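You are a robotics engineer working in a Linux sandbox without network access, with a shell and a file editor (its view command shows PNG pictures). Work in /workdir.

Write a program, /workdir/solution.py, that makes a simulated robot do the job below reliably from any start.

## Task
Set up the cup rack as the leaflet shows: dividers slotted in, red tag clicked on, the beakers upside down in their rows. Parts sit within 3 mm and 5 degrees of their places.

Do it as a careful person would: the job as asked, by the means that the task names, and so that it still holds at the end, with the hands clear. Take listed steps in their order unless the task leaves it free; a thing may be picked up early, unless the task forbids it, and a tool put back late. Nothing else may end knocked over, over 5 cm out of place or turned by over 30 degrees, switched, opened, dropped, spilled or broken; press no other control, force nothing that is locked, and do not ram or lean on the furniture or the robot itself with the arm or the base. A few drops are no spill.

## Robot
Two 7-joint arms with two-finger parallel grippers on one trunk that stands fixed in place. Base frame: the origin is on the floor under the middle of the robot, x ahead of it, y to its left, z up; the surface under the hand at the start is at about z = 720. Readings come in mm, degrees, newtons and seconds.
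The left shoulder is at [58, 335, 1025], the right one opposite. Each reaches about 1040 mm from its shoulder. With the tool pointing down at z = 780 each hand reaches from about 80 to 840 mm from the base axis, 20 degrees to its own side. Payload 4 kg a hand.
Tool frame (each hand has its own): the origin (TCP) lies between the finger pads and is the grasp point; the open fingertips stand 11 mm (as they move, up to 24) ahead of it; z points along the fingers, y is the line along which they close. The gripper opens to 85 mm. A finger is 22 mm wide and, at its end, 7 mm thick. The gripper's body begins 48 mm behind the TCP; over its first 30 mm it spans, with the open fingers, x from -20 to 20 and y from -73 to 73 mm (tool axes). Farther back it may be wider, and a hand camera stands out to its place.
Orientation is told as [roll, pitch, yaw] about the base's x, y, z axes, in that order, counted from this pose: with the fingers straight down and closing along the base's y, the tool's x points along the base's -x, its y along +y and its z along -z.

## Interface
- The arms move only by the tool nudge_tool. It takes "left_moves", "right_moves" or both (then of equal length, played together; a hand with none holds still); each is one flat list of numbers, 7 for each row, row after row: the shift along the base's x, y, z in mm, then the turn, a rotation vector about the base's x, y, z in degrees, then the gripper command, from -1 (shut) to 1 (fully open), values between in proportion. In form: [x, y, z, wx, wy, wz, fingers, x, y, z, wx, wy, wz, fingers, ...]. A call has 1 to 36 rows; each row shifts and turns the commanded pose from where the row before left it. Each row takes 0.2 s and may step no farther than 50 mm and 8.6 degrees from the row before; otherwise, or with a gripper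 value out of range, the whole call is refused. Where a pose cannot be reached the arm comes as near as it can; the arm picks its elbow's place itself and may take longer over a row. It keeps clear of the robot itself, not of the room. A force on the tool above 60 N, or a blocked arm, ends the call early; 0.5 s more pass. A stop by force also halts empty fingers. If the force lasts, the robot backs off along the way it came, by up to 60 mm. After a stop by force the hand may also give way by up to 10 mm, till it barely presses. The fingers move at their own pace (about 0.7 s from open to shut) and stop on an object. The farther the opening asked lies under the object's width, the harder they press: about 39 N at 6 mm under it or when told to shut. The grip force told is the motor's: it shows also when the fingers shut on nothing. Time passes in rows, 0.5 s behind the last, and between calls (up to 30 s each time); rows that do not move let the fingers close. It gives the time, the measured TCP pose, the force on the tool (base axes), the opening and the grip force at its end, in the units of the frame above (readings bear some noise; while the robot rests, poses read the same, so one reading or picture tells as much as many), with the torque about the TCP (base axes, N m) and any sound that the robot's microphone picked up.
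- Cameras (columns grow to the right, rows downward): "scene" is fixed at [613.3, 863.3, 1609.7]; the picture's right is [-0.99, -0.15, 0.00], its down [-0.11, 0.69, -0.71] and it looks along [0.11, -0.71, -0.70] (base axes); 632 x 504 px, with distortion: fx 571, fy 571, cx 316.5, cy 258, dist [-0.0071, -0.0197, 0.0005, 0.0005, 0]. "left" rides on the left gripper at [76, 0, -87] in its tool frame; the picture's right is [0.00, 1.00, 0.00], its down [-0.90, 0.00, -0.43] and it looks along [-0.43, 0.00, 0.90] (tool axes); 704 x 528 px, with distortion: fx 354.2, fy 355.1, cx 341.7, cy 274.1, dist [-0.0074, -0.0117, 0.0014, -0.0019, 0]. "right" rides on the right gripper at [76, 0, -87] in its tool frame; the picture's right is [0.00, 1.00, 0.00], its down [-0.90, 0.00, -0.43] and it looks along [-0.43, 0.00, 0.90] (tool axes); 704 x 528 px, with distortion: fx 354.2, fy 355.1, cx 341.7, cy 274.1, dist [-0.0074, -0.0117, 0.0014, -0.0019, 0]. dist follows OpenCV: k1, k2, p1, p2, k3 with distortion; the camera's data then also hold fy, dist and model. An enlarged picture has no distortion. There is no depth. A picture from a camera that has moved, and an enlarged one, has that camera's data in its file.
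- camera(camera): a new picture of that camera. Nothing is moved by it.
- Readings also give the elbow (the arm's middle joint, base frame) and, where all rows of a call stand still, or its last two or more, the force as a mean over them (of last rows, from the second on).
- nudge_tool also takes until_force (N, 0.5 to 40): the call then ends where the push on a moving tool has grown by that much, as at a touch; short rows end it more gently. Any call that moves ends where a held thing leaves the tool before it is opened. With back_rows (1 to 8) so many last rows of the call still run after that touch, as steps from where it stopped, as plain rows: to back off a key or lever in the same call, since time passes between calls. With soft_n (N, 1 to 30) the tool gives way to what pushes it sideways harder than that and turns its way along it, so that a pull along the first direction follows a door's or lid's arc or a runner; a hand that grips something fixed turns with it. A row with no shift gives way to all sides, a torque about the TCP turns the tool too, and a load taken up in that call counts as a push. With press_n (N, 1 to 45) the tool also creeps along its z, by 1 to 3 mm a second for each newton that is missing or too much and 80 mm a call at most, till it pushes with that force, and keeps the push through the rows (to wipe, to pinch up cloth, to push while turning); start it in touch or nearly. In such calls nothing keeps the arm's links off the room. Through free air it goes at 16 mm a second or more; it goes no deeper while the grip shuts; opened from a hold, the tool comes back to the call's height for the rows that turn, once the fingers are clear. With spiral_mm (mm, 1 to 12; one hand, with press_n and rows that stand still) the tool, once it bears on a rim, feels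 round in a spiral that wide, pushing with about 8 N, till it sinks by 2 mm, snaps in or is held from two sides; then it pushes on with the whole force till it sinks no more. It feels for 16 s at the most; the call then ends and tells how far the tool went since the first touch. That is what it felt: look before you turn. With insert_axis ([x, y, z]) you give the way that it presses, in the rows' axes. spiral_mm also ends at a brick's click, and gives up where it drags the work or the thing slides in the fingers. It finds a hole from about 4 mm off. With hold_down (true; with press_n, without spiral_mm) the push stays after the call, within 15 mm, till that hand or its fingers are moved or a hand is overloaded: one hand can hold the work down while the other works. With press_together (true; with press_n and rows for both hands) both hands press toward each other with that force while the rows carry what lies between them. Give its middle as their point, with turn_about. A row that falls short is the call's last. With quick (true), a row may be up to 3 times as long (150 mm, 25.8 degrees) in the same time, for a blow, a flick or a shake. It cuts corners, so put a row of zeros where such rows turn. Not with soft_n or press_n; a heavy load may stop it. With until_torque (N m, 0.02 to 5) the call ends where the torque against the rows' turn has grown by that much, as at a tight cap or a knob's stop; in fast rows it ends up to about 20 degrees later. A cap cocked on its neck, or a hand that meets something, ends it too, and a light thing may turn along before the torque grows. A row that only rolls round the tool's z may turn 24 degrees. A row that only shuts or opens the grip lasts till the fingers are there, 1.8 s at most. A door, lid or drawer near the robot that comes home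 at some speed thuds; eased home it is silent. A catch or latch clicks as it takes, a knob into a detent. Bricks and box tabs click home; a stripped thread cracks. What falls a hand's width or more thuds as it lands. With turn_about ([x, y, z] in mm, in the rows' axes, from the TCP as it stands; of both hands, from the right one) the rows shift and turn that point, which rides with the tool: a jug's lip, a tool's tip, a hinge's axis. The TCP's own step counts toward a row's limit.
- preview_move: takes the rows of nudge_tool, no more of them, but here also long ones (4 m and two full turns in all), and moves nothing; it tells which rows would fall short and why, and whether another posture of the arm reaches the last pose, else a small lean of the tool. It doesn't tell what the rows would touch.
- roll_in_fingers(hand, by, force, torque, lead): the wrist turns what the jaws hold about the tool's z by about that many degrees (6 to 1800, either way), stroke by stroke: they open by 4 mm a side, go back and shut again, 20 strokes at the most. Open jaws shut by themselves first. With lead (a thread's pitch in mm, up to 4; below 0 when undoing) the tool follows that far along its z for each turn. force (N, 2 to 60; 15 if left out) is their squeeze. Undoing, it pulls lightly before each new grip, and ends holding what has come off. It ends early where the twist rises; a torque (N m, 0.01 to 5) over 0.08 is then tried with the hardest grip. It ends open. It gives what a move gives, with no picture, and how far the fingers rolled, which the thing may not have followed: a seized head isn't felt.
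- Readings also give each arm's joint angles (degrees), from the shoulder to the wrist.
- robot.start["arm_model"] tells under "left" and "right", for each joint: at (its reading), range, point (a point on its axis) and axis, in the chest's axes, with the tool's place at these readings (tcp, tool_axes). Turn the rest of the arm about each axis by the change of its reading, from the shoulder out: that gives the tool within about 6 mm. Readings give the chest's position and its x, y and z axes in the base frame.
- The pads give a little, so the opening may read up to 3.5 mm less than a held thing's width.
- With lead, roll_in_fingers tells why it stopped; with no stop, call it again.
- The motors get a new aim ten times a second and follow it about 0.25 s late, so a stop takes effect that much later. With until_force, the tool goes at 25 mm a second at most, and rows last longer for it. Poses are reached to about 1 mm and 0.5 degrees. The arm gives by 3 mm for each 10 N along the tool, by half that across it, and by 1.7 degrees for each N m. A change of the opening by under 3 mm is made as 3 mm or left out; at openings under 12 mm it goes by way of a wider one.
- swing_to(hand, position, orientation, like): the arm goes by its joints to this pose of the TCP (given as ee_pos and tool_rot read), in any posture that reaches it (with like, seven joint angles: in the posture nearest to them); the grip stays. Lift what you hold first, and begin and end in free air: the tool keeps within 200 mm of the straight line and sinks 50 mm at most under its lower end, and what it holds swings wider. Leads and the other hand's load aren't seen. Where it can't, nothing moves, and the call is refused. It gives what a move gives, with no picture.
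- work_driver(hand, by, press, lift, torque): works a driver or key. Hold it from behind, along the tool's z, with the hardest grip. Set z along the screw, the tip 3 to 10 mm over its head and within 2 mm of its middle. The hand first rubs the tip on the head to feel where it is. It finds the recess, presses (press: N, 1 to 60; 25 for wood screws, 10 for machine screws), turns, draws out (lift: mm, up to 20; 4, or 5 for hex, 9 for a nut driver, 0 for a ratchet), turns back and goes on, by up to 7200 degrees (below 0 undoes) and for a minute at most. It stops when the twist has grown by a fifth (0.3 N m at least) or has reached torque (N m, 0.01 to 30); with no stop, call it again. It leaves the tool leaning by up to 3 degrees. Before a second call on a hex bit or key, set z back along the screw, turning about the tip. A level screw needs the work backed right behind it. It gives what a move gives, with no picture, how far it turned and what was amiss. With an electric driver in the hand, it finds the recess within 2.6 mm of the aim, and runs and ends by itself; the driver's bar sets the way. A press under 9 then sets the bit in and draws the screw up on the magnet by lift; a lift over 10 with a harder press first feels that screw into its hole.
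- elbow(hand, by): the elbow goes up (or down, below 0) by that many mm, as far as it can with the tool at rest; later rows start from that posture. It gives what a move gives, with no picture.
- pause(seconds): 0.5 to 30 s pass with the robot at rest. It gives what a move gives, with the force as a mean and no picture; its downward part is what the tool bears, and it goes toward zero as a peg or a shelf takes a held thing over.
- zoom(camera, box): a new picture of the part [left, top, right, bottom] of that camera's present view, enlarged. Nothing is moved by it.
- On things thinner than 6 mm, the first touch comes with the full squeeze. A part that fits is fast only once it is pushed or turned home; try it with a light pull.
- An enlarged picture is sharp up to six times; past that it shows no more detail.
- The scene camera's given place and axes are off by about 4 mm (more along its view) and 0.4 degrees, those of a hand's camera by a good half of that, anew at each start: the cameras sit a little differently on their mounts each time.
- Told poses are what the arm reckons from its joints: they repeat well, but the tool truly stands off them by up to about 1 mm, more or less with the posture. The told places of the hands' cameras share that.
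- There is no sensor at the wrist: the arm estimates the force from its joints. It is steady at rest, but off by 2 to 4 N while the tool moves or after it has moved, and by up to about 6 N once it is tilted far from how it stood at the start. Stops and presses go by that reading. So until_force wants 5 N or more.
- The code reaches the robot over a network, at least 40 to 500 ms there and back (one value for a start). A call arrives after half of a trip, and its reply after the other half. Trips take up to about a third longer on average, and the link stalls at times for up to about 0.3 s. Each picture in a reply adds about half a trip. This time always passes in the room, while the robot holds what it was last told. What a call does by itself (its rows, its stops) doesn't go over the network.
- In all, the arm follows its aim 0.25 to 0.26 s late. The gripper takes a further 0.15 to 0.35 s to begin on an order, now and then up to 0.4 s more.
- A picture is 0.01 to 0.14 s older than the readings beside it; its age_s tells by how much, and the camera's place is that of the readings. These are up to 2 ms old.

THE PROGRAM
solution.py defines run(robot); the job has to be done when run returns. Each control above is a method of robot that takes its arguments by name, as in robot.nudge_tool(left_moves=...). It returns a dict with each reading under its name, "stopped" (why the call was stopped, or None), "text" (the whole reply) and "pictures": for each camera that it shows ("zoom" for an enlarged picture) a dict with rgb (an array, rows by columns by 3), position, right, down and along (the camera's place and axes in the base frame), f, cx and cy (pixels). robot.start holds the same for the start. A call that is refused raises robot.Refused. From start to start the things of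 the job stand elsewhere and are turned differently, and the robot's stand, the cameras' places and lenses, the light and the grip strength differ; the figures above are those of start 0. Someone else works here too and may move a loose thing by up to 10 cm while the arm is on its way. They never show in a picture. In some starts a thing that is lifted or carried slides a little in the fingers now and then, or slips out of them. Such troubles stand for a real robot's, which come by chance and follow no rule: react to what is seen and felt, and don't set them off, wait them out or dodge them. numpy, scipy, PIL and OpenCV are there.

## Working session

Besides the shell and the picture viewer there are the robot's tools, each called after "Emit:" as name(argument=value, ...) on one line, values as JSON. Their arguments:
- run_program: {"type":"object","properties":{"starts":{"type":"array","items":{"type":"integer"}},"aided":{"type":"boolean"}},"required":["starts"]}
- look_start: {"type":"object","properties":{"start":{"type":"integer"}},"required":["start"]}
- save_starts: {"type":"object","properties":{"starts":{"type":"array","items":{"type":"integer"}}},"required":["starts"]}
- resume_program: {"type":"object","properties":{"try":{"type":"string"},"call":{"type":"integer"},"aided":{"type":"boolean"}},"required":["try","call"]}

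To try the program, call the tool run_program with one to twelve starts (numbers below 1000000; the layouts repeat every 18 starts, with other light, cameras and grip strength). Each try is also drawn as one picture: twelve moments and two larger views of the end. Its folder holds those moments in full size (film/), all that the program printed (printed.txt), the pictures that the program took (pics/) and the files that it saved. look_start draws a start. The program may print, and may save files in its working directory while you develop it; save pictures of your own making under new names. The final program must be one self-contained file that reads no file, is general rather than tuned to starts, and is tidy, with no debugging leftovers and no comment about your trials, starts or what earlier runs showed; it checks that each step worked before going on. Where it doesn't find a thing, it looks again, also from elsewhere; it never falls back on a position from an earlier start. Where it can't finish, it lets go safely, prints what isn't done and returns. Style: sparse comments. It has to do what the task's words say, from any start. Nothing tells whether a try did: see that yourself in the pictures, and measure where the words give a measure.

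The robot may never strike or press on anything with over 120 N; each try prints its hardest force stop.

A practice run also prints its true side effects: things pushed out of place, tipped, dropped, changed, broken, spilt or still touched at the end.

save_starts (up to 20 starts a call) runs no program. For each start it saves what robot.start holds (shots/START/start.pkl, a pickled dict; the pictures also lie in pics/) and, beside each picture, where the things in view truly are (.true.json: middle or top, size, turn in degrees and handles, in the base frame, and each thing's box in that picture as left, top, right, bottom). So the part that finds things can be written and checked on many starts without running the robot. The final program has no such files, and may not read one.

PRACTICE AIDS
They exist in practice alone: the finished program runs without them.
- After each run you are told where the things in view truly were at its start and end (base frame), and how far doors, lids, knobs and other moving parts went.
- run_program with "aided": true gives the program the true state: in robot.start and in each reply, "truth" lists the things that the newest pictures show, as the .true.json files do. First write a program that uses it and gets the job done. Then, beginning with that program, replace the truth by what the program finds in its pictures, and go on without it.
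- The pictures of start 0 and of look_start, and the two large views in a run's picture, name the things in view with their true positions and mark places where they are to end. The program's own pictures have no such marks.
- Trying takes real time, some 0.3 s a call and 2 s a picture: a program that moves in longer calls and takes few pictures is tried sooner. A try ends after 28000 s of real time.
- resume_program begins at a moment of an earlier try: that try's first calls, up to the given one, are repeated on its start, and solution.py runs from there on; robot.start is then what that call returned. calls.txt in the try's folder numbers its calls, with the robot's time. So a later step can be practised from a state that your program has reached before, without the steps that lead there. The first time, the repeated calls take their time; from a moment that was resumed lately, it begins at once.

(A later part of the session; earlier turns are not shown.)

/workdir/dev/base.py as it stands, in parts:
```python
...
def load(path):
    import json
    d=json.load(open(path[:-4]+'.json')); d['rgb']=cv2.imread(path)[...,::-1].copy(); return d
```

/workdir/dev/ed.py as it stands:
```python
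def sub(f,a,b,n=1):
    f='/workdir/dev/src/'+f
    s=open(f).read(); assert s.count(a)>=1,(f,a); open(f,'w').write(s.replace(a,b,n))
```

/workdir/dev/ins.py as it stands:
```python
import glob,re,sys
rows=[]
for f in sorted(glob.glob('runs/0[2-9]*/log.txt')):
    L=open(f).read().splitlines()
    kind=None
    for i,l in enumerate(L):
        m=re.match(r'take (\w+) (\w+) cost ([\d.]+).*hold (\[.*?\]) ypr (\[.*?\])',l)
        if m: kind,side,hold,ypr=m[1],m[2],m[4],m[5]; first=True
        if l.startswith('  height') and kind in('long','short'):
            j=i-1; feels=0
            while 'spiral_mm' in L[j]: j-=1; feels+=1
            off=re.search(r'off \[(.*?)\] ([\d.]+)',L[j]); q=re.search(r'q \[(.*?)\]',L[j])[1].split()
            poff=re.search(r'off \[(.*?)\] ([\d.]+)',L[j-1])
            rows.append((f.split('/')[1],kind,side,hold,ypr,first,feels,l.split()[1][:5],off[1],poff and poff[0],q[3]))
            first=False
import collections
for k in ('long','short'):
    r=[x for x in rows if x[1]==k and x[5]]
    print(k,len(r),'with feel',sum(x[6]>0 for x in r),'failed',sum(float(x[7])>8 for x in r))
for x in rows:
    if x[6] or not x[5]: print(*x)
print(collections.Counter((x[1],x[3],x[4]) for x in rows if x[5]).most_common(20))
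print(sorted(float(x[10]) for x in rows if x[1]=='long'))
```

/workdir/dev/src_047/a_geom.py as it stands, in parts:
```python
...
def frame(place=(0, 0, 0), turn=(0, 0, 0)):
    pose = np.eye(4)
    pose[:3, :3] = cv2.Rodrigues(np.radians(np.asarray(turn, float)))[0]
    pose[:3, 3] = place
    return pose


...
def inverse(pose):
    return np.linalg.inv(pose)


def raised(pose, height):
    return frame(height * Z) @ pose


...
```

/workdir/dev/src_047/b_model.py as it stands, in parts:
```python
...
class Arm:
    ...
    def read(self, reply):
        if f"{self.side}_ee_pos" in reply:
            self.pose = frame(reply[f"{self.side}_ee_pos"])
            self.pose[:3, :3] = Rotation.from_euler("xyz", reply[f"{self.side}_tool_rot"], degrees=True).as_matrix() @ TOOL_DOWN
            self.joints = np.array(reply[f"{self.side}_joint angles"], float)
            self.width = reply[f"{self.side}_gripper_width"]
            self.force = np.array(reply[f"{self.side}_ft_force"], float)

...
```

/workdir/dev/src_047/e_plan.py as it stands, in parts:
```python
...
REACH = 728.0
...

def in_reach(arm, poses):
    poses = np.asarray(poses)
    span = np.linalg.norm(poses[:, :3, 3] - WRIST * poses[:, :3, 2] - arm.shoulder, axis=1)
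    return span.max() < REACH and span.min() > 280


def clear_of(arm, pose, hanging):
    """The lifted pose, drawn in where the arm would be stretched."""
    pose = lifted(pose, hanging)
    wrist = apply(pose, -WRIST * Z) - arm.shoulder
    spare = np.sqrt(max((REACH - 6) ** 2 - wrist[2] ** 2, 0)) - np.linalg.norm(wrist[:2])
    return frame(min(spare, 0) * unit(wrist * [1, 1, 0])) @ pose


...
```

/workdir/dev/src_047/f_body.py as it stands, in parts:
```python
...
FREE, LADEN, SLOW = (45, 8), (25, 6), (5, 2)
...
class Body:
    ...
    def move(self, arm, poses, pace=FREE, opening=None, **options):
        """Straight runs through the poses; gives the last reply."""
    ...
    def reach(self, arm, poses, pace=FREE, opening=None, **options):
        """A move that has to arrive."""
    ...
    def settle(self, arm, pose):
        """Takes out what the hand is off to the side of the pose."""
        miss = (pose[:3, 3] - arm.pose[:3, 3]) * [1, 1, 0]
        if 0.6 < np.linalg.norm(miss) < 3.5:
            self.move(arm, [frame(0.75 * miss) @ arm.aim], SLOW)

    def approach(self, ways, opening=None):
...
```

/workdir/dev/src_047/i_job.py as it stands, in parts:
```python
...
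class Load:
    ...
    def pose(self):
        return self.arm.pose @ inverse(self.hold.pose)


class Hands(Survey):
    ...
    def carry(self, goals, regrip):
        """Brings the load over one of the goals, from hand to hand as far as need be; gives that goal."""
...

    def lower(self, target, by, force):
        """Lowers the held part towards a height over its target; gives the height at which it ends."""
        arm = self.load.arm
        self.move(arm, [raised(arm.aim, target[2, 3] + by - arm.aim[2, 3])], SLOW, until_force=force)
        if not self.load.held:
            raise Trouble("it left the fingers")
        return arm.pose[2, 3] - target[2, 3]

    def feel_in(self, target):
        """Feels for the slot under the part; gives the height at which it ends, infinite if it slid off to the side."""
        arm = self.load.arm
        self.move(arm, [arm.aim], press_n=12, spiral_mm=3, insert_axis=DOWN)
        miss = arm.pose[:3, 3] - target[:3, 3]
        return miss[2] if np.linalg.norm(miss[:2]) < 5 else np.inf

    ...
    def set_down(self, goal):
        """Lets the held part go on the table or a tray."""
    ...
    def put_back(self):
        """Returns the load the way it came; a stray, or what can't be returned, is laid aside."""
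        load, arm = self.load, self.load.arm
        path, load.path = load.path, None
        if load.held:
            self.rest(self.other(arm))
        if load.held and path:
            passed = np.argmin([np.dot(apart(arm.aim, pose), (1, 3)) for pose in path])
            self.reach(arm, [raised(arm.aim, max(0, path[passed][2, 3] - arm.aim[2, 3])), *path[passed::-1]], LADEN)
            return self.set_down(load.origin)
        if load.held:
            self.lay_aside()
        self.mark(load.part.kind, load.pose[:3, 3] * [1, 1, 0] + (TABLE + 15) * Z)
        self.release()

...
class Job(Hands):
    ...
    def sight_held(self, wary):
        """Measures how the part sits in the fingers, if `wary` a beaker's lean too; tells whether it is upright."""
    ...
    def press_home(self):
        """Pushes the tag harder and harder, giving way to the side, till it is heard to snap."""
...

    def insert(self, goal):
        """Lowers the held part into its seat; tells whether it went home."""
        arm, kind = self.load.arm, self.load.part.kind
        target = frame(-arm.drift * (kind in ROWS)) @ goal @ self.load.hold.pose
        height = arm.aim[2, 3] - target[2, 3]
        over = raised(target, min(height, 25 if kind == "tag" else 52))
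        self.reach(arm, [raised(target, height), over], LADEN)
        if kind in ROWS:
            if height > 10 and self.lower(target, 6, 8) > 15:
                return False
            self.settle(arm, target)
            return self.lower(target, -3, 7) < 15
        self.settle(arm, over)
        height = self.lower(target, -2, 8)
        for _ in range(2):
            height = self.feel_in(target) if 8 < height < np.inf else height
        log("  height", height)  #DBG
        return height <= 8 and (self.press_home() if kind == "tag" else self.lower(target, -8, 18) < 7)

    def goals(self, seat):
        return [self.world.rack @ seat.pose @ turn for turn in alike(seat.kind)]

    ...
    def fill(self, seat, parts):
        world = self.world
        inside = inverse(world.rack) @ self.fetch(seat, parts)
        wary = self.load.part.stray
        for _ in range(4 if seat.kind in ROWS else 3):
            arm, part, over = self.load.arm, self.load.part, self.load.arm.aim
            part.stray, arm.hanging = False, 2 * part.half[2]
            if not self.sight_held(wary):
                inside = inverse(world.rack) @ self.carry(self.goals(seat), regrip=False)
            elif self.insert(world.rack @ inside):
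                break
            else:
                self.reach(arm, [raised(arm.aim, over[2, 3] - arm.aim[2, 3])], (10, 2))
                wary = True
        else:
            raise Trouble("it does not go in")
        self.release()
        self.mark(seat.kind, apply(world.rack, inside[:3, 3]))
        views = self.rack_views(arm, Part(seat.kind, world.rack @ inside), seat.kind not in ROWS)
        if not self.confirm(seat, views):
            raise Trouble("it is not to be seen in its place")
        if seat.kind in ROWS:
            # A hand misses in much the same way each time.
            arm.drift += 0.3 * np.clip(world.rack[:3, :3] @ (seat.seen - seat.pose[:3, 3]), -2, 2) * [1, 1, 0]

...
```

View /tmp/m.png

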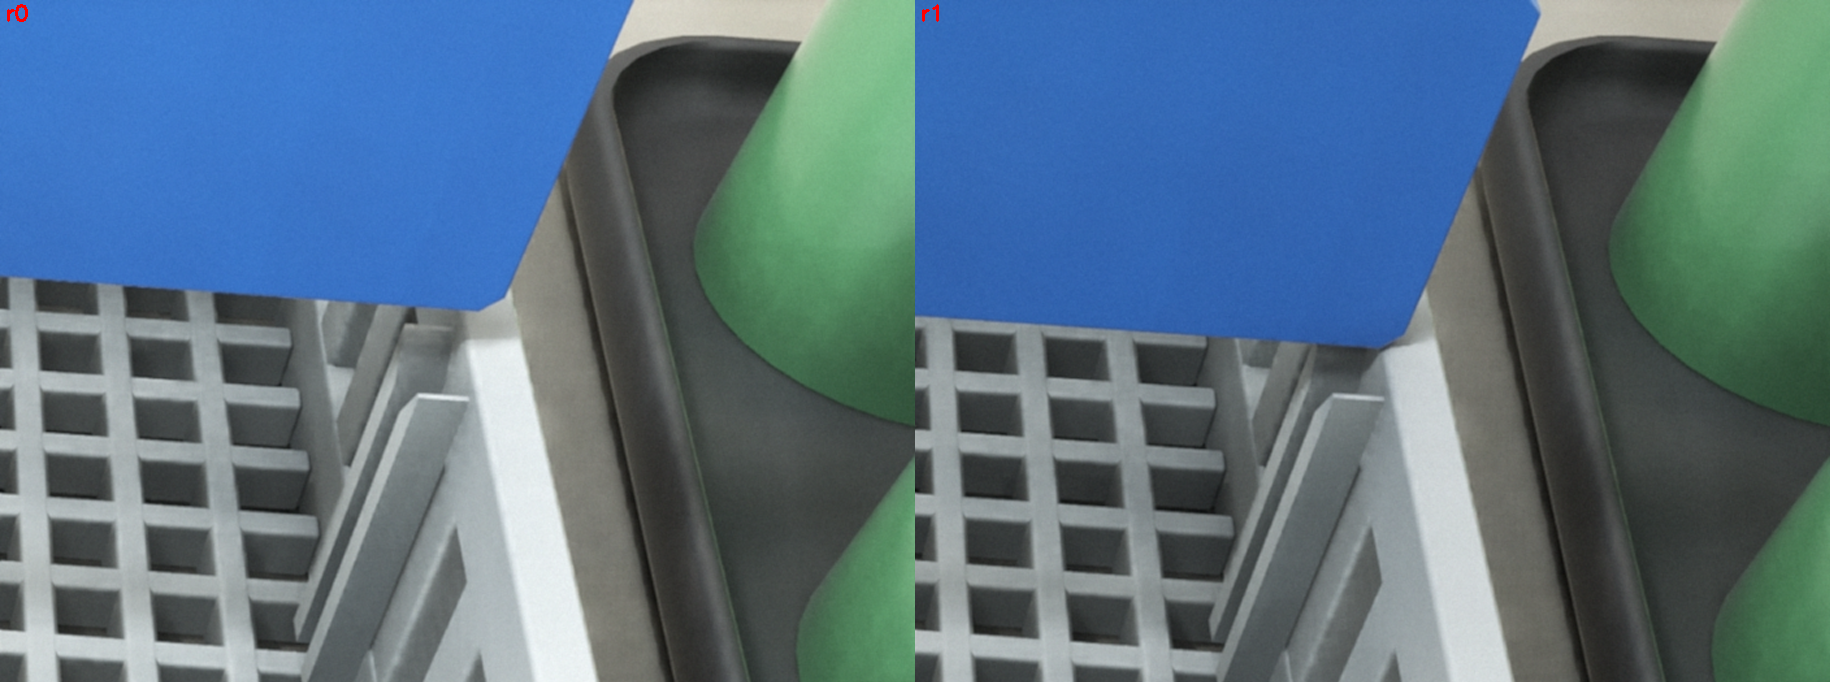

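```bash
cd /workdir && cat > /tmp/e.py <<'E'
exec(open('dev/ed.py').read())
sub('e_plan.py','''def in_reach(arm, poses):
    poses = np.asarray(poses)
    span = np.linalg.norm(poses[:, :3, 3] - WRIST * poses[:, :3, 2] - arm.shoulder, axis=1)
    return span.max() < REACH and span.min() > 280
''','''def in_reach(arm, poses, stretch=0.0):
    poses = np.asarray(poses)
    span = np.linalg.norm(poses[:, :3, 3] - WRIST * poses[:, :3, 2] - arm.shoulder, axis=1)
    return span.max() < REACH + stretch and span.min() > 280
''')
sub('f_body.py','''        """Takes out what the hand is off to the side of the pose."""
        miss = (pose[:3, 3] - arm.pose[:3, 3]) * [1, 1, 0]
        if 0.6 < np.linalg.norm(miss) < 3.5:
            self.move(arm, [frame(0.75 * miss) @ arm.aim], SLOW)
''','''        """Takes out what the hand is off to the side of the pose; gives the shift that its aim needs for that."""
        miss = (pose[:3, 3] - arm.pose[:3, 3]) * [1, 1, 0]
        if 0.6 < np.linalg.norm(miss) < 3.5:
            self.move(arm, [frame(0.75 * miss) @ arm.aim], SLOW)
        return frame((arm.aim - pose)[:3, 3] * [1, 1, 0])
''')
sub('i_job.py','''    def lower(self, target, by, force):
        """Lowers the held part towards a height over its target; gives the height at which it ends."""
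        arm = self.load.arm
        self.move(arm, [raised(arm.aim, target[2, 3] + by - arm.aim[2, 3])], SLOW, until_force=force)
''','''    def lower(self, target, by, force, via=()):
        """Lowers the held part towards a height over its target; gives the height at which it ends."""
        arm = self.load.arm
        last = via[-1] if via else arm.aim
        self.move(arm, [*via, raised(last, target[2, 3] + by - last[2, 3])], SLOW, until_force=force)
''')
sub('i_job.py','''            self.reach(arm, [raised(arm.aim, max(0, path[passed][2, 3] - arm.aim[2, 3])), *path[passed::-1]], LADEN)
            return self.set_down(load.origin)
''','''            back = [raised(arm.aim, max(0, path[passed][2, 3] - arm.aim[2, 3])), *path[passed::-1]]
            if load.part.kind in DIVIDERS:
                # An end may hang low, since it can swing in the fingers.
                back = [clear_of(arm, pose, arm.hanging + 15) for pose in back] + back[-1:]
            self.reach(arm, back, LADEN)
            return self.set_down(load.origin)
''')
s=open('dev/src/i_job.py').read()
a=s.index('    def insert(self, goal):'); b=s.index('    def goals(self, seat):')
s=s[:a]+'''    def hover(self, pose):
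        """Lines the tool up over the pose, and only then goes down to it."""
        arm = self.load.arm
        self.reach(arm, [raised(pose, max(0.0, arm.aim[2, 3] - pose[2, 3])), pose], LADEN)

    def feel_on(self, target, height, least):
        """Feels for the slot, twice at most, while the part rests higher than `least`."""
        for _ in range(2):
            height = self.feel_in(target) if least < height < np.inf else height
        log("  height", height)  #DBG
        return height

    def insert_divider(self, goal):
        """One end goes in first and is drawn to its wall, so that the other can't catch on the rim."""
        arm, hold, half = self.load.arm, self.load.hold.pose, self.load.part.half
        far, rim, target = np.sign(hold[0, 0]), RACK_RIM - RACK_FLOOR, goal @ hold

        def tool(shift, over_rim, dip):
            edge = frame((far * shift, 0, rim + over_rim - half[2]), -far * np.degrees(dip / half[0]) * Y)
            return goal @ edge @ frame(half[2] * Z) @ hold

        over, dipped, drawn = tool(1.5, 14, 7), tool(1.5, 0, 7), tool(-2, 0, 7)
        self.hover(over)
        trim = self.settle(arm, over)
        self.move(arm, [trim @ dipped, trim @ drawn], SLOW, until_force=8)
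        trim = self.settle(arm, drawn)
        height = self.lower(target, -2, 8, [trim @ tool(-2, -8, 0), trim @ tool(-1, -16, 0)])
        return self.feel_on(target, height, rim - 8) <= 8 and self.lower(target, -8, 18) < 7

    def insert_tag(self, goal):
        arm, target = self.load.arm, goal @ self.load.hold.pose
        over = raised(target, min(arm.aim[2, 3] - target[2, 3], 25))
        self.hover(over)
        self.settle(arm, over)
        return self.feel_on(target, self.lower(target, -2, 8), 8) <= 8 and self.press_home()

    def insert_beaker(self, goal):
        arm = self.load.arm
        target = frame(-arm.drift) @ goal @ self.load.hold.pose
        height = arm.aim[2, 3] - target[2, 3]
        self.hover(raised(target, min(height, 52)))
        if height > 10 and self.lower(target, 6, 8) > 15:
            return False
        self.settle(arm, target)
        return self.lower(target, -3, 7) < 15

'''+s[b:]
open('dev/src/i_job.py','w').write(s)
sub('i_job.py','''        wary = self.load.part.stray
        for _ in range(4 if seat.kind in ROWS else 3):
            arm, part, over = self.load.arm, self.load.part, self.load.arm.aim
            part.stray, arm.hanging = False, 2 * part.half[2]
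            if not self.sight_held(wary):
                inside = inverse(world.rack) @ self.carry(self.goals(seat), regrip=False)
            elif self.insert(world.rack @ inside):
                break
''','''        wary = self.load.part.stray
        insert = self.insert_beaker if seat.kind in ROWS else self.insert_divider if seat.kind in DIVIDERS else self.insert_tag
        for _ in range(4):
            arm, part, over = self.load.arm, self.load.part, self.load.arm.aim
            part.stray, arm.hanging = False, 2 * part.half[2]
            upright = self.sight_held(wary)
            target = world.rack @ inside @ self.load.hold.pose
            if not upright or seat.kind in DIVIDERS and not in_reach(arm, [raised(target, over[2, 3] - target[2, 3])], 4):
                inside = inverse(world.rack) @ self.carry(self.goals(seat), regrip=False)
            elif insert(world.rack @ inside):
                break
''')
E
python3 /tmp/e.py && python3 dev/build.py 'UNTIL="left short divider"'; grep -n "def insert_divider" -A18 solution.py | head -30
```

```text
2547 lines
2231:    def insert_divider(self, goal):
2232-        """One end goes in first and is drawn to its wall, so that the other can't catch on the rim."""
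2233-        arm, hold, half = self.load.arm, self.load.hold.pose, self.load.part.half
2234-        far, rim, target = np.sign(hold[0, 0]), RACK_RIM - RACK_FLOOR, goal @ hold
2235-
2236-        def tool(shift, over_rim, dip):
2237-            edge = frame((far * shift, 0, rim + over_rim - half[2]), -far * np.degrees(dip / half[0]) * Y)
2238-            return goal @ edge @ frame(half[2] * Z) @ hold
2239-
2240-        over, dipped, drawn = tool(1.5, 14, 7), tool(1.5, 0, 7), tool(-2, 0, 7)
2241-        self.hover(over)
2242-        trim = self.settle(arm, over)
2243-        self.move(arm, [trim @ dipped, trim @ drawn], SLOW, until_force=8)
2244-        trim = self.settle(arm, drawn)
2245-        height = self.lower(target, -2, 8, [trim @ tool(-2, -8, 0), trim @ tool(-1, -16, 0)])
2246-        return self.feel_on(target, height, rim - 8) <= 8 and self.lower(target, -8, 18) < 7
2247-
2248-    def insert_tag(self, goal):
2249-        arm, target = self.load.arm, goal @ self.load.hold.pose
```

Emit:
run_program(starts=[408,404,400,405,406,402,121,46], aided=true)

```text
start 408: the program ran to its end; ended at 288 s after 123 calls; force stops 0; side effects: none; picture: runs/049_start408/film.png
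truly, at the start (base frame, mm): 
truly, at the end (base frame, mm): 
not done: red tag, brown beaker 1, brown beaker 2, brown beaker 3, brown beaker 4, green beaker 1, green beaker 2, green beaker 3, green beaker 4, white beaker 1, white beaker 2, white beaker 3, white beaker 4

start 404: the program ran to its end; ended at 241 s after 125 calls; force stops 0; side effects: none; picture: runs/049_start404/film.png
truly, at the start (base frame, mm): cup rack middle [717.0, -16.0, 747.0], turned -90.0 degrees; long divider middle [727.0, 356.0, 747.0], turned 180.0 degrees; long divider middle [727.0, 318.0, 747.0], turned 180.0 degrees; short divider middle [763.0, 278.0, 747.0], turned 180.0 degrees; short divider middle [763.0, 238.0, 747.0], turned 180.0 degrees; short divider middle [763.0, 198.0, 747.0], turned 180.0 degrees; espresso beaker middle [617.0, -306.0, 763.0], turned 0.0 degrees; espresso beaker middle [617.0, -232.0, 763.0], turned 0.0 degrees; espresso beaker middle [763.0, -380.0, 763.0], turned 0.0 degrees; espresso beaker middle [617.0, -380.0, 763.0], turned 0.0 degrees; espresso beaker middle [836.0, -306.0, 763.0], turned 0.0 degrees; espresso beaker middle [836.0, -232.0, 763.0], turned 0.0 degrees; espresso beaker middle [763.0, -306.0, 763.0], turned 0.0 degrees; espresso beaker middle [763.0, -232.0, 763.0], turned 0.0 degrees; espresso beaker middle [690.0, -306.0, 763.0], turned 0.0 degrees; espresso beaker middle [690.0, -232.0, 763.0], turned 0.0 degrees
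truly, at the end (base frame, mm): cup rack middle [716.0, -15.0, 747.0], turned -90.0 degrees; long divider middle [758.0, -15.0, 749.0], turned 90.0 degrees; long divider middle [689.0, -15.0, 749.0], turned 90.0 degrees; short divider middle [724.0, 53.0, 749.0], turned 180.0 degrees; short divider middle [724.0, -15.0, 749.0], turned 180.0 degrees; short divider middle [724.0, -85.0, 749.0], turned 180.0 degrees; espresso beaker middle [617.0, -306.0, 763.0], turned 0.0 degrees; espresso beaker middle [617.0, -232.0, 763.0], turned 0.0 degrees; espresso beaker middle [763.0, -380.0, 763.0], turned 0.0 degrees; espresso beaker middle [617.0, -380.0, 763.0], turned 0.0 degrees; espresso beaker middle [836.0, -306.0, 763.0], turned 0.0 degrees; espresso beaker middle [836.0, -232.0, 763.0], turned 0.0 degrees; espresso beaker middle [763.0, -306.0, 763.0], turned 0.0 degrees; espresso beaker middle [763.0, -232.0, 763.0], turned 0.0 degrees; espresso beaker middle [690.0, -306.0, 763.0], turned 0.0 degrees; espresso beaker middle [690.0, -232.0, 763.0], turned 0.0 degrees
not done: red tag, brown beaker 1, brown beaker 2, brown beaker 3, brown beaker 4, green beaker 1, green beaker 2, green beaker 3, green beaker 4, white beaker 1, white beaker 2, white beaker 3, white beaker 4

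start 400: the program ran to its end; ended at 323 s after 136 calls; force stops 0; side effects: none; picture: runs/049_start400/film.png
truly, at the start (base frame, mm): 
truly, at the end (base frame, mm): 
back long divider: the left hand did not arrive (stopped in row 3 (left hand): the held thing left the tool; the commanded pose is now the measured one)
not done: red tag, brown beaker 1, brown beaker 2, brown beaker 3, brown beaker 4, green beaker 1, green beaker 2, green beaker 3, green beaker 4, white beaker 1, white beaker 2, white beaker 3, white beaker 4

start 405: the program ran to its end; ended at 229 s after 126 calls; force stops 0; side effects: none; picture: runs/049_start405/film.png
truly, at the start (base frame, mm): cup rack middle [682.0, -116.0, 747.0], turned -90.0 degrees; long divider middle [723.0, 253.0, 747.0], turned -178.0 degrees; long divider middle [725.0, 215.0, 747.0], turned -178.0 degrees; short divider middle [762.0, 176.0, 747.0], turned -178.0 degrees; short divider middle [764.0, 136.0, 747.0], turned -178.0 degrees; short divider middle [765.0, 96.0, 747.0], turned -178.0 degrees; espresso beaker middle [617.0, -406.0, 763.0], turned 0.0 degrees; espresso beaker middle [617.0, -332.0, 763.0], turned 0.0 degrees; espresso beaker middle [763.0, -480.0, 763.0], turned 0.0 degrees; espresso beaker middle [617.0, -480.0, 763.0], turned 0.0 degrees; espresso beaker middle [836.0, -406.0, 763.0], turned 0.0 degrees; espresso beaker middle [836.0, -332.0, 763.0], turned 0.0 degrees; espresso beaker middle [763.0, -406.0, 763.0], turned 0.0 degrees; espresso beaker middle [763.0, -332.0, 763.0], turned 0.0 degrees; espresso beaker middle [690.0, -406.0, 763.0], turned 0.0 degrees; espresso beaker middle [690.0, -332.0, 763.0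], turned 0.0 degrees
truly, at the end (base frame, mm): cup rack middle [680.0, -115.0, 747.0], turned -90.0 degrees; long divider middle [654.0, -115.0, 749.0], turned 90.0 degrees; long divider middle [723.0, -115.0, 749.0], turned 90.0 degrees; short divider middle [688.0, -47.0, 749.0], turned 180.0 degrees; short divider middle [688.0, -115.0, 749.0], turned 180.0 degrees; short divider middle [688.0, -185.0, 749.0], turned -180.0 degrees; espresso beaker middle [617.0, -406.0, 763.0], turned 0.0 degrees; espresso beaker middle [617.0, -332.0, 763.0], turned 0.0 degrees; espresso beaker middle [763.0, -480.0, 763.0], turned 0.0 degrees; espresso beaker middle [617.0, -480.0, 763.0], turned 0.0 degrees; espresso beaker middle [836.0, -406.0, 763.0], turned 0.0 degrees; espresso beaker middle [836.0, -332.0, 763.0], turned 0.0 degrees; espresso beaker middle [763.0, -406.0, 763.0], turned 0.0 degrees; espresso beaker middle [763.0, -332.0, 763.0], turned 0.0 degrees; espresso beaker middle [690.0, -406.0, 763.0], turned 0.0 degrees; espresso beaker middle [690.0, -332.0, 763.0], turned 0.0 degrees
not done: red tag, brown beaker 1, brown beaker 2, brown beaker 3, brown beaker 4, green beaker 1, green beaker 2, green beaker 3, green beaker 4, white beaker 1, white beaker 2, white beaker 3, white beaker 4

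start 406: the program ran to its end; ended at 329 s after 139 calls; force stops 0; side effects: none; picture: runs/049_start406/film.png
truly, at the start (base frame, mm): cup rack middle [717.0, -116.0, 747.0], turned -90.0 degrees; long divider middle [731.0, 269.0, 747.0], turned 179.0 degrees; long divider middle [731.0, 231.0, 747.0], turned 179.0 degrees; short divider middle [766.0, 190.0, 747.0], turned 179.0 degrees; short divider middle [766.0, 150.0, 747.0], turned 179.0 degrees; short divider middle [765.0, 110.0, 747.0], turned 179.0 degrees; espresso beaker middle [617.0, -406.0, 763.0], turned 0.0 degrees; espresso beaker middle [617.0, -332.0, 763.0], turned 0.0 degrees; espresso beaker middle [763.0, -480.0, 763.0], turned 0.0 degrees; espresso beaker middle [617.0, -480.0, 763.0], turned 0.0 degrees; espresso beaker middle [836.0, -406.0, 763.0], turned 0.0 degrees; espresso beaker middle [836.0, -332.0, 763.0], turned 0.0 degrees; espresso beaker middle [763.0, -406.0, 763.0], turned 0.0 degrees; espresso beaker middle [763.0, -332.0, 763.0], turned 0.0 degrees; espresso beaker middle [690.0, -406.0, 763.0], turned 0.0 degrees; espresso beaker middle [690.0, -332.0, 763.0], turned 0.0 degrees
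truly, at the end (base frame, mm): cup rack middle [715.0, -116.0, 747.0], turned -90.0 degrees; long divider middle [689.0, -116.0, 749.0], turned 90.0 degrees; long divider middle [758.0, -116.0, 749.0], turned -90.0 degrees; short divider middle [723.0, -47.0, 749.0], turned 180.0 degrees; short divider middle [723.0, -116.0, 749.0], turned 180.0 degrees; short divider middle [723.0, -184.0, 749.0], turned 180.0 degrees; espresso beaker middle [617.0, -406.0, 763.0], turned 0.0 degrees; espresso beaker middle [617.0, -332.0, 763.0], turned 0.0 degrees; espresso beaker middle [763.0, -480.0, 763.0], turned 0.0 degrees; espresso beaker middle [617.0, -480.0, 763.0], turned 0.0 degrees; espresso beaker middle [836.0, -406.0, 763.0], turned 0.0 degrees; espresso beaker middle [836.0, -332.0, 763.0], turned 0.0 degrees; espresso beaker middle [763.0, -406.0, 763.0], turned 0.0 degrees; espresso beaker middle [763.0, -332.0, 763.0], turned 0.0 degrees; espresso beaker middle [690.0, -406.0, 763.0], turned 0.0 degrees; espresso beaker middle [690.0, -332.0, 763.0], turned 0.0 degrees
not done: red tag, brown beaker 1, brown beaker 2, brown beaker 3, brown beaker 4, green beaker 1, green beaker 2, green beaker 3, green beaker 4, white beaker 1, white beaker 2, white beaker 3, white beaker 4

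start 402: the program ran to its end; ended at 271 s after 149 calls; force stops 0; side effects: none; picture: runs/049_start402/film.png
truly, at the start (base frame, mm): 
truly, at the end (base frame, mm): 
not done: red tag, brown beaker 1, brown beaker 2, brown beaker 3, brown beaker 4, green beaker 1, green beaker 2, green beaker 3, green beaker 4, white beaker 1, white beaker 2, white beaker 3, white beaker 4

start 121: the program ran to its end; ended at 241 s after 129 calls; force stops 0; side effects: none; picture: runs/049_start121/film.png
truly, at the start (base frame, mm): 
truly, at the end (base frame, mm): 
not done: red tag, brown beaker 1, brown beaker 2, brown beaker 3, brown beaker 4, green beaker 1, green beaker 2, green beaker 3, green beaker 4, white beaker 1, white beaker 2, white beaker 3, white beaker 4

start 46: the program ran to its end; ended at 273 s after 124 calls; force stops 0; side effects: none; picture: runs/049_start46/film.png
truly, at the start (base frame, mm): cup rack middle [717.0, -116.0, 747.0], turned -90.0 degrees; long divider middle [731.0, 269.0, 747.0], turned 179.0 degrees; long divider middle [731.0, 231.0, 747.0], turned 179.0 degrees; short divider middle [766.0, 190.0, 747.0], turned 179.0 degrees; short divider middle [766.0, 150.0, 747.0], turned 179.0 degrees; short divider middle [765.0, 110.0, 747.0], turned 179.0 degrees; espresso beaker middle [617.0, -406.0, 763.0], turned 0.0 degrees; espresso beaker middle [617.0, -332.0, 763.0], turned 0.0 degrees; espresso beaker middle [763.0, -480.0, 763.0], turned 0.0 degrees; espresso beaker middle [617.0, -480.0, 763.0], turned 0.0 degrees; espresso beaker middle [836.0, -406.0, 763.0], turned 0.0 degrees; espresso beaker middle [836.0, -332.0, 763.0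], turned 0.0 degrees; espresso beaker middle [763.0, -406.0, 763.0], turned 0.0 degrees; espresso beaker middle [763.0, -332.0, 763.0], turned 0.0 degrees; espresso beaker middle [690.0, -406.0, 763.0], turned 0.0 degrees; espresso beaker middle [690.0, -332.0, 763.0], turned 0.0 degrees
truly, at the end (base frame, mm): cup rack middle [717.0, -115.0, 747.0], turned -90.0 degrees; long divider middle [691.0, -115.0, 749.0], turned 90.0 degrees; long divider middle [760.0, -115.0, 749.0], turned 90.0 degrees; short divider middle [726.0, -45.0, 749.0], turned 180.0 degrees; short divider middle [725.0, -115.0, 749.0], turned 180.0 degrees; short divider middle [725.0, -184.0, 749.0], turned -180.0 degrees; espresso beaker middle [617.0, -406.0, 763.0], turned 0.0 degrees; espresso beaker middle [617.0, -332.0, 763.0], turned 0.0 degrees; espresso beaker middle [617.0, -480.0, 763.0], turned 0.0 degrees; espresso beaker middle [763.0, -406.0, 763.0], turned 0.0 degrees; espresso beaker middle [763.0, -332.0, 763.0], turned 0.0 degrees; espresso beaker middle [690.0, -406.0, 763.0], turned 0.0 degrees; espresso beaker middle [690.0, -332.0, 763.0], turned 0.0 degrees; espresso beaker middle [690.0, -480.0, 763.0], turned 0.0 degrees; colour tag middle [555.0, -24.0, 726.0], turned -12.0 degrees; draining tray middle [727.0, -406.0, 727.0], turned -90.0 degrees
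not done: red tag, brown beaker 1, brown beaker 2, brown beaker 3, brown beaker 4, green beaker 1, green beaker 2, green beaker 3, green beaker 4, white beaker 1, white beaker 2, white beaker 3, white beaker 4
```

```bash
cd /workdir && python3 dev/ins.py | grep -E "^049|^long|^short"; python3 dev/rep.py 049_ 047_start406 047_start409 047_start410; grep -B6 -A3 "^  height" runs/049_start408/log.txt | cut -c1-200 | head -70
```

```text
long 153 with feel 7 failed 7
short 219 with feel 19 failed 14
049_start402 short left [-6.34, 0.0, 22.67] [0.0, -15.0, 180.0] False 0 17.68 -1.8 -1.2 19.7 off [-0.1 -0.7  1.4] 0.39 46.
049_start402 short left [-6.34, 0.0, 22.67] [0.0, -15.0, 180.0] False 0 25.75  2.3 -0.1 27.8 off [1.2 0.7 1.6] 0.64 51.
049_start402 short left [-6.34, 0.0, 22.67] [0.0, -15.0, 180.0] False 0 -2.07 -1.6  0.5 -0.1 off [0.8 1.6 0.4] 0.84 64.
049_start406 short left [-17.32, 0.0, 29.32] [0.0, -45.0, 180.0] False 0 -0.07 -0.1 -0.4  1.9 off [0.8 1.3 0.6] 0.59 68.
== 047_start406   #407 934.1 m
      held [-0.46, 0.11, 1.31] ypr [0.32, -6.18, 0.15] share 0.94 views 2
    TRUE 1.7 0.7 67.7 68.5 0.5 1.2 1.4 0.7 1.6 1.3 0.8 1.6
    bl0.2/z0.3(0.74) fl0.5/z0.4(0.73) rs0.1/z0.2(0.7) ms0.2/z0.0 SPIRAL ls0.2/z0.4 rt0.6/z1.4 b1.8 b1.2 b0.2 b0.9 b0.5 g0.6 g0.6 g0.7 g0.2 w0.9 w0.6 w0.7 w1.3 b1.5 b0.5 b1.2 b0.3 g0.8 g0.8 g1.0 g0.5 w1.3 w0.5 w0.8 w1.4
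== 047_start409   #416 758.5 m
    slip after 2.4 s
      #366 668.5 move right 3 rows to [ 617.  -328.5  875.6] off [ 0. -0.  0.] 0.13 w 37.1 F [-3.  -0.3  0.7]   stopped in row 3 (right hand): the held thing left the tool; the commanded pose is now the m
    TRUE 68.9 0.3 1.2 69.3 1.4 0.3 1.5 0.4 1.2 0.8 0.9 0.5
    bl0.5/z0.4(0.76) fl0.1/z0.1(0.71) rs0.3/z-0.1 SPIRAL ms0.1/z-0.2 ls0.3/z1.3(0.78) rt0.2/z1.3 b0.6 b0.4 b1.8 b1.1 b0.9 g0.9 g0.3 g1.4 g0.5 w0.6 w0.7 w0.2 w0.2 b0.5 b0.8 b0.7 b1.5 g1.0 g0.2 g1.2 g0.9 w0.6 w0.8 w0.2 w0.6
== 047_start410   #393 789.5 m
      held [0.94, -0.09, -5.89] ypr [-0.32, 0.95, -0.02] share 0.96 views 2
      held [-0.26, 0.49, -5.67] ypr [-0.36, 0.67, 0.08] share 0.95 views 2
      held [-0.25, -1.23, -15.69] ypr [0.0, -0.0, -0.0] share 0.99 views 1
      held [2.35, 0.33, -4.97] ypr [0.0, 0.0, -0.0] share 0.98 views 1
    TRUE 1.1 67.6 1.2 67.3 0.7 1.7 2.0 1.9 1.5 1.4 1.7 1.9
    bl0.6/z0.2(0.75) fl0.2/z0.2(0.74) rs0.5/z-0.3 ms0.1/z0.5 ls0.5/z0.8 rt0.2/z1.2 b0.0 b0.5 b0.3 b1.3 g1.2 g0.6 g2.6 g1.3 g1.0 w0.8 w0.7 w0.7 w1.5 b0.4 b0.8 b0.3 b1.4 g0.8 g0.9 g1.5 g1.1 w1.1 w0.8 w0.8 w1.4
== 049_start121   #129 240.7 m
    bl0.3/z0.3(0.75) fl0.4/z0.2(0.75) rs0.2/z0.2 ms0.5/z-0.0 ls0.6/z0.5(0.78)
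== 049_start400   #136 322.9 m
    slip after 3.2 s
      #15 33.2 move left 3 rows to [680.  406.1 840.9] off [0.9 0.1 0.4] 0.22 w 0.0 F [ 1.7 -1.1  0.5]   stopped in row 3 (left hand): the held thing left the tool; the commanded pose is now the measured 
    bl0.3/z0.4(0.73) fl0.3/z-0.1(0.72) rs0.4/z0.8 ms0.0/z-0.2 ls0.5/z0.8
== 049_start402   #149 270.7 m
      held [0.06, -0.72, -5.71] ypr [-0.32, -0.45, 0.35] share 0.95 views 2
      held [0.31, -0.12, 0.57] ypr [0.17, 5.42, 0.19] share 0.94 views 2
      held [-0.63, -0.44, -0.44] ypr [-0.14, 3.36, -0.05] share 0.92 views 2
      held [-0.14, 0.26, -0.41] ypr [0.03, 8.45, -0.04] share 0.94 views 2
    bl0.1/z0.6(0.75) fl0.7/z0.2(0.75) rs0.7/z-0.6 ms0.6/z0.3 ls0.2/z0.9
== 049_start404   #125 241.3 m
    bl0.5/z-0.0(0.75) fl0.5/z0.1(0.75) rs0.4/z-0.7 ms0.4/z0.3 ls0.9/z1.4
== 049_start405   #126 229.1 m
    bl0.9/z0.4(0.71) fl0.2/z0.3(0.74) rs0.3/z0.3 ms0.1/z1.4 ls0.7/z0.5
== 049_start406   #139 328.6 m
    bl0.3/z0.2(0.74) fl0.6/z0.5(0.72) rs0.2/z0.2(0.71) ms0.4/z0.1 ls0.7/z0.6
== 049_start408   #123 287.5 m
    bl0.4/z-0.0(0.74) fl0.7/z-0.0(0.76) rs0.5/z-0.6 ms0.5/z-0.3 ls0.8/z1.1
== 049_start46   #124 273.2 m
    bl0.8/z0.1(0.78) fl1.0/z0.2(0.76) rs0.1/z0.4 ms0.4/z0.6 ls0.4/z1.0
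  held [-1.08, 0.97, 0.2] ypr [-0.38, -1.16, 0.61] share 0.94 views 2
  notches 5.3 -1.8
  #20 51.0 move left 2 rows to [759.6  27.3 830.9] off [-0.6 -0.1  1.1] 0.40 w 2.8 F [-2.8  0.8 -0.1] q [ 10.  76. -21.  20.  -5.  78.  75.]   
  #21 52.1 move left 1 rows to [760.1  27.4 830.9] off [-0.1  0.1  1.8] 0.41 w 2.8 F [-2.5  0.3 -0.7] q [ 10.  76. -21.  20.  -5.  78.  75.]   
  #22 53.9 move left 4 rows to [760.   30.9 816.9] off [-0.3  0.4  1.7] 0.40 w 3.2 F [-1.8  0.7 -0.5] q [  9.  76. -21.  22.  -5.  76.  76.] {'until_force': 8}  
  #23 56.9 move left 11 rows to [760.   27.5 771.2] off [0.2 0.8 2.7] 0.62 w 3.2 F [-2.3  2.6  3.7] q [ 11.  80. -20.  20.  -4.  75.  76.] {'until_force': 8}  
  height 0.7237747686473313
  #24 58.2 move left 2 rows to [760.   27.5 765.2] off [0.2 0.8 7.5] 0.69 w 3.2 F [-3.8  3.3  9.5] q [ 11.  79. -20.  22.  -4.  74.  76.] {'until_force': 18}  
  #25 59.5 move left 2 rows to [760.   27.5 771.2] off [0.2 0.8 1.5] 0.69 w 3.2 F [0.2 1.8 2.5] q [ 11.  79. -20.  22.  -4.  74.  76.]   
  #26 61.0 move left 1 rows to [760.   27.5 771.2] off [-0.9 -0.1  1.5] 0.15 w 20.0 F [-2.1  0.6  1.7] q [ 11.  80. -20.  21.  -4.  75.  76.]   
--
  held [2.1, -0.38, -0.73] ypr [0.03, -0.13, 0.47] share 0.99 views 2
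  notches 0.0 -1.0
  #43 106.2 move left 2 rows to [691.3  -8.3 831.8] off [-0.4  0.3  1.2] 0.24 w 2.8 F [-1.7  0.5 -0.3] q [ 15.  64. -19.  43.   0.  66.  67.]   
  #44 107.9 move left 4 rows to [691.4  -4.8 817.8] off [-1.3 -1.   1.2] 0.32 w 2.8 F [ 0.7 -1.8  1.4] q [ 14.  65. -19.  45.   0.  64.  68.] {'until_force': 8}  
  #45 109.1 move left 1 rows to [692.3  -4.  817.8] off [-2.  -1.6  1.6] 0.39 w 3.2 F [ 0.1 -2.6  0.7] q [ 14.  65. -19.  45.   0.  64.  68.]   
  #46 112.2 move left 11 rows to [692.4  -7.4 770.2] off [-0.8 -0.2  2.3] 0.18 w 2.8 F [-1.3 -1.8  3.6] q [ 17.  69. -17.  43.   2.  63.  67.] {'until_force': 8}  
  height 0.26122478574131947
  #47 113.5 move left 2 rows to [692.4  -7.4 764.2] off [-0.7 -0.1  8.3] 0.18 w 2.8 F [-3.4  0.  10.9] q [ 17.  69. -17.  43.   2.  63.  67.] {'until_force': 18}  
  #48 114.8 move left 2 rows to [692.4  -7.4 771. ] off [-0.8 -0.1  1.5] 0.18 w 2.8 F [-0.7 -1.5  3.2] q [ 17.  69. -17.  43.   2.  63.  67.]   
  #49 116.3 move left 1 rows to [692.4  -7.4 771. ] off [-1.2  0.6  0.3] 0.18 w 20.0 F [ 0.1  1.2 -0.8] q [ 16.  69. -17.  44.   2.  62.  67.]   
--
  held [-0.92, -1.14, 2.68] ypr [0.18, 0.52, 0.66] share 0.96 views 2
  notches 0.9 0.0
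  #66 165.4 move left 3 rows to [717.6 -83.4 830.3] off [-0.8  1.1  1.3] 0.35 w 2.8 F [-1.3 -0.4 -0.5] q [ 42.  65.  17.  40.  -6.  59. -34.]   
  #67 166.5 move left 1 rows to [718.2 -84.3 830.3] off [-1.2  1.5  0.6] 0.28 w 2.8 F [-1.6 -0.1 -1.1] q [ 41.  66.  17.  39.  -6.  60. -34.]   
  #68 168.2 move left 4 rows to [714.7 -84.3 816.3] off [-0.1  0.7  1.4] 0.42 w 2.8 F [ 1.2  0.1 -1.2] q [ 42.  66.  17.  41.  -6.  57. -35.] {'until_force': 8}  
  #69 171.3 move left 11 rows to [718.6 -84.4 768.9] off [-1.   0.8  3.9] 0.36 w 3.2 F [-1.3  0.9  4.9] q [ 39.  73.  16.  31.  -7.  63. -34.] {'until_force': 8}  
  height 1.9335959655055603
  #70 172.7 move left 2 rows to [718.6 -84.4 762.9] off [-0.9  0.6  9.6] 0.36 w 3.2 F [-4.6  2.9 12.6] q [ 39.  73.  16.  31.  -7.  64. -34.] {'until_force': 18}  
  #71 174.0 move left 2 rows to [718.6 -84.4 771. ] off [-1.   0.7  1.6] 0.37 w 3.2 F [-0.8  0.1  4.5] q [ 39.  73.  16.  32.  -7.  63. -34.]   
  #72 175.5 move left 1 rows to [718.6 -84.4 771. ] off [-1.   0.8  0.1] 0.42 w 20.0 F [-1.3  0.9  0.2] q [ 39.  73.  16.  32.  -7.  63. -34.]   
--
  notches 1.4 -0.3
  #87 207.6 move left 2 rows to [717.2 -16.2 832. ] off [-2.1  1.4  1. ] 0.17 w 2.8 F [-1.6  1.3  0. ] q [ 39.  60.  18.  53.  -8.  53. -28.]   
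  #88 208.7 move left 1 rows to [718.8 -17.3 832. ] off [-1.7  1.1  0.8] 0.17 w 2.8 F [-2.8  1.  -1. ] q [ 38.  60.  18.  52.  -8.  54. -28.]   
  #89 210.4 move left 4 rows to [715.3 -17.3 818. ] off [-1.   1.8  1.2] 0.31 w 2.8 F [ 1.2 -0.8 -0.8] q [ 39.  60.  18.  54.  -8.  51. -28.] {'until_force': 8}  
  #90 211.5 move left 1 rows to [714.9 -17.8 818. ] off [-0.6  2.1  1.2] 0.40 w 2.8 F [ 1.8 -0.1  0.1] q [ 39.  60.  18.  54.  -8.  51. -28.]   
  #91 214.6 move left 11 rows to [719.  -17.8 770.5] off [-1.6  2.   1.8] 0.27 w 2.8 F [-2.5  1.7  2.6] q [ 36.  66.  16.  47.  -9.  54. -27.] {'until_force': 8}  
  height -0.20934792096568344
  #92 215.9 move left 2 rows to [719.  -17.8 764.5] off [-1.3  2.   7.8] 0.14 w 2.8 F [-5.5  3.1 11.6] q [ 36.  67.  16.  47.  -9.  55. -27.] {'until_force': 18}  
  #93 217.2 move left 2 rows to [719.  -17.8 770.8] off [-1.8  1.9  1.5] 0.23 w 2.8 F [-1.3  1.3  4.2] q [ 36.  66.  16.  47.  -9.  55. -27.]   
  #94 219.2 move left 1 rows to [719.  -17.8 770.8] off [-1.9  2.   1.2] 0.24 w 20.0 F [-1.3  0.7  1.4] q [ 36.  66.  16.  47.  -9.  55. -27.]   
--
  notches 1.8 -0.4
  #110 260.9 move left 2 rows to [717.1  53.3 831.2] off [-0.9  0.6  0.9] 0.29 w 2.8 F [-2.6  1.2 -0.7] q [ 33.  55.  16.  63.  -7.  46. -22.]   
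  #111 262.0 move left 1 rows to [717.8  52.9 831.2] off [-0.9  0.8  0.8] 0.23 w 2.8 F [-2.5  1.7 -0.6] q [ 33.  55.  16.  63.  -7.  46. -22.]   
  #112 263.7 move left 4 rows to [714.3  52.9 817.2] off [0.4 1.3 0.6] 0.35 w 2.8 F [ 1.5  1.2 -0.9] q [ 34.  56.  16.  65.  -7.  44. -22.] {'until_force': 8}  
  #113 264.9 move left 1 rows to [713.4  52.3 817.2] off [1.2 1.7 0.8] 0.49 w 2.8 F [ 1.8  1.6 -1.2] q [ 34.  55.  16.  65.  -7.  44. -22.]   
  #114 267.9 move left 11 rows to [717.4  52.3 769.8] off [-0.7  1.   2.4] 0.20 w 2.8 F [-2.   0.7  4.3] q [ 31.  61.  14.  60.  -9.  47. -21.] {'until_force': 8}  
  height 0.4490411542798256
  #115 269.3 move left 2 rows to [717.4  52.3 763.8] off [-0.7  0.9  8.4] 0.28 w 2.8 F [-6.2  2.4 12.6] q [ 31.  61.  14.  60.  -9.  46. -21.] {'until_force': 18}  
  #116 270.6 move left 2 rows to [717.4  52.3 770.7] off [-0.7  0.9  1.5] 0.28 w 2.8 F [-1.8  0.6  2.9] q [ 31.  61.  14.  60.  -9.  46. -21.]   
  #117 272.4 move left 1 rows to [717.4  52.3 770.7] off [-1.   1.  -0.1] 0.21 w 20.0 F [-1.4 -0.2 -0.3] q [ 31.  61.  14.  60.  -9.  47. -21.]   
```

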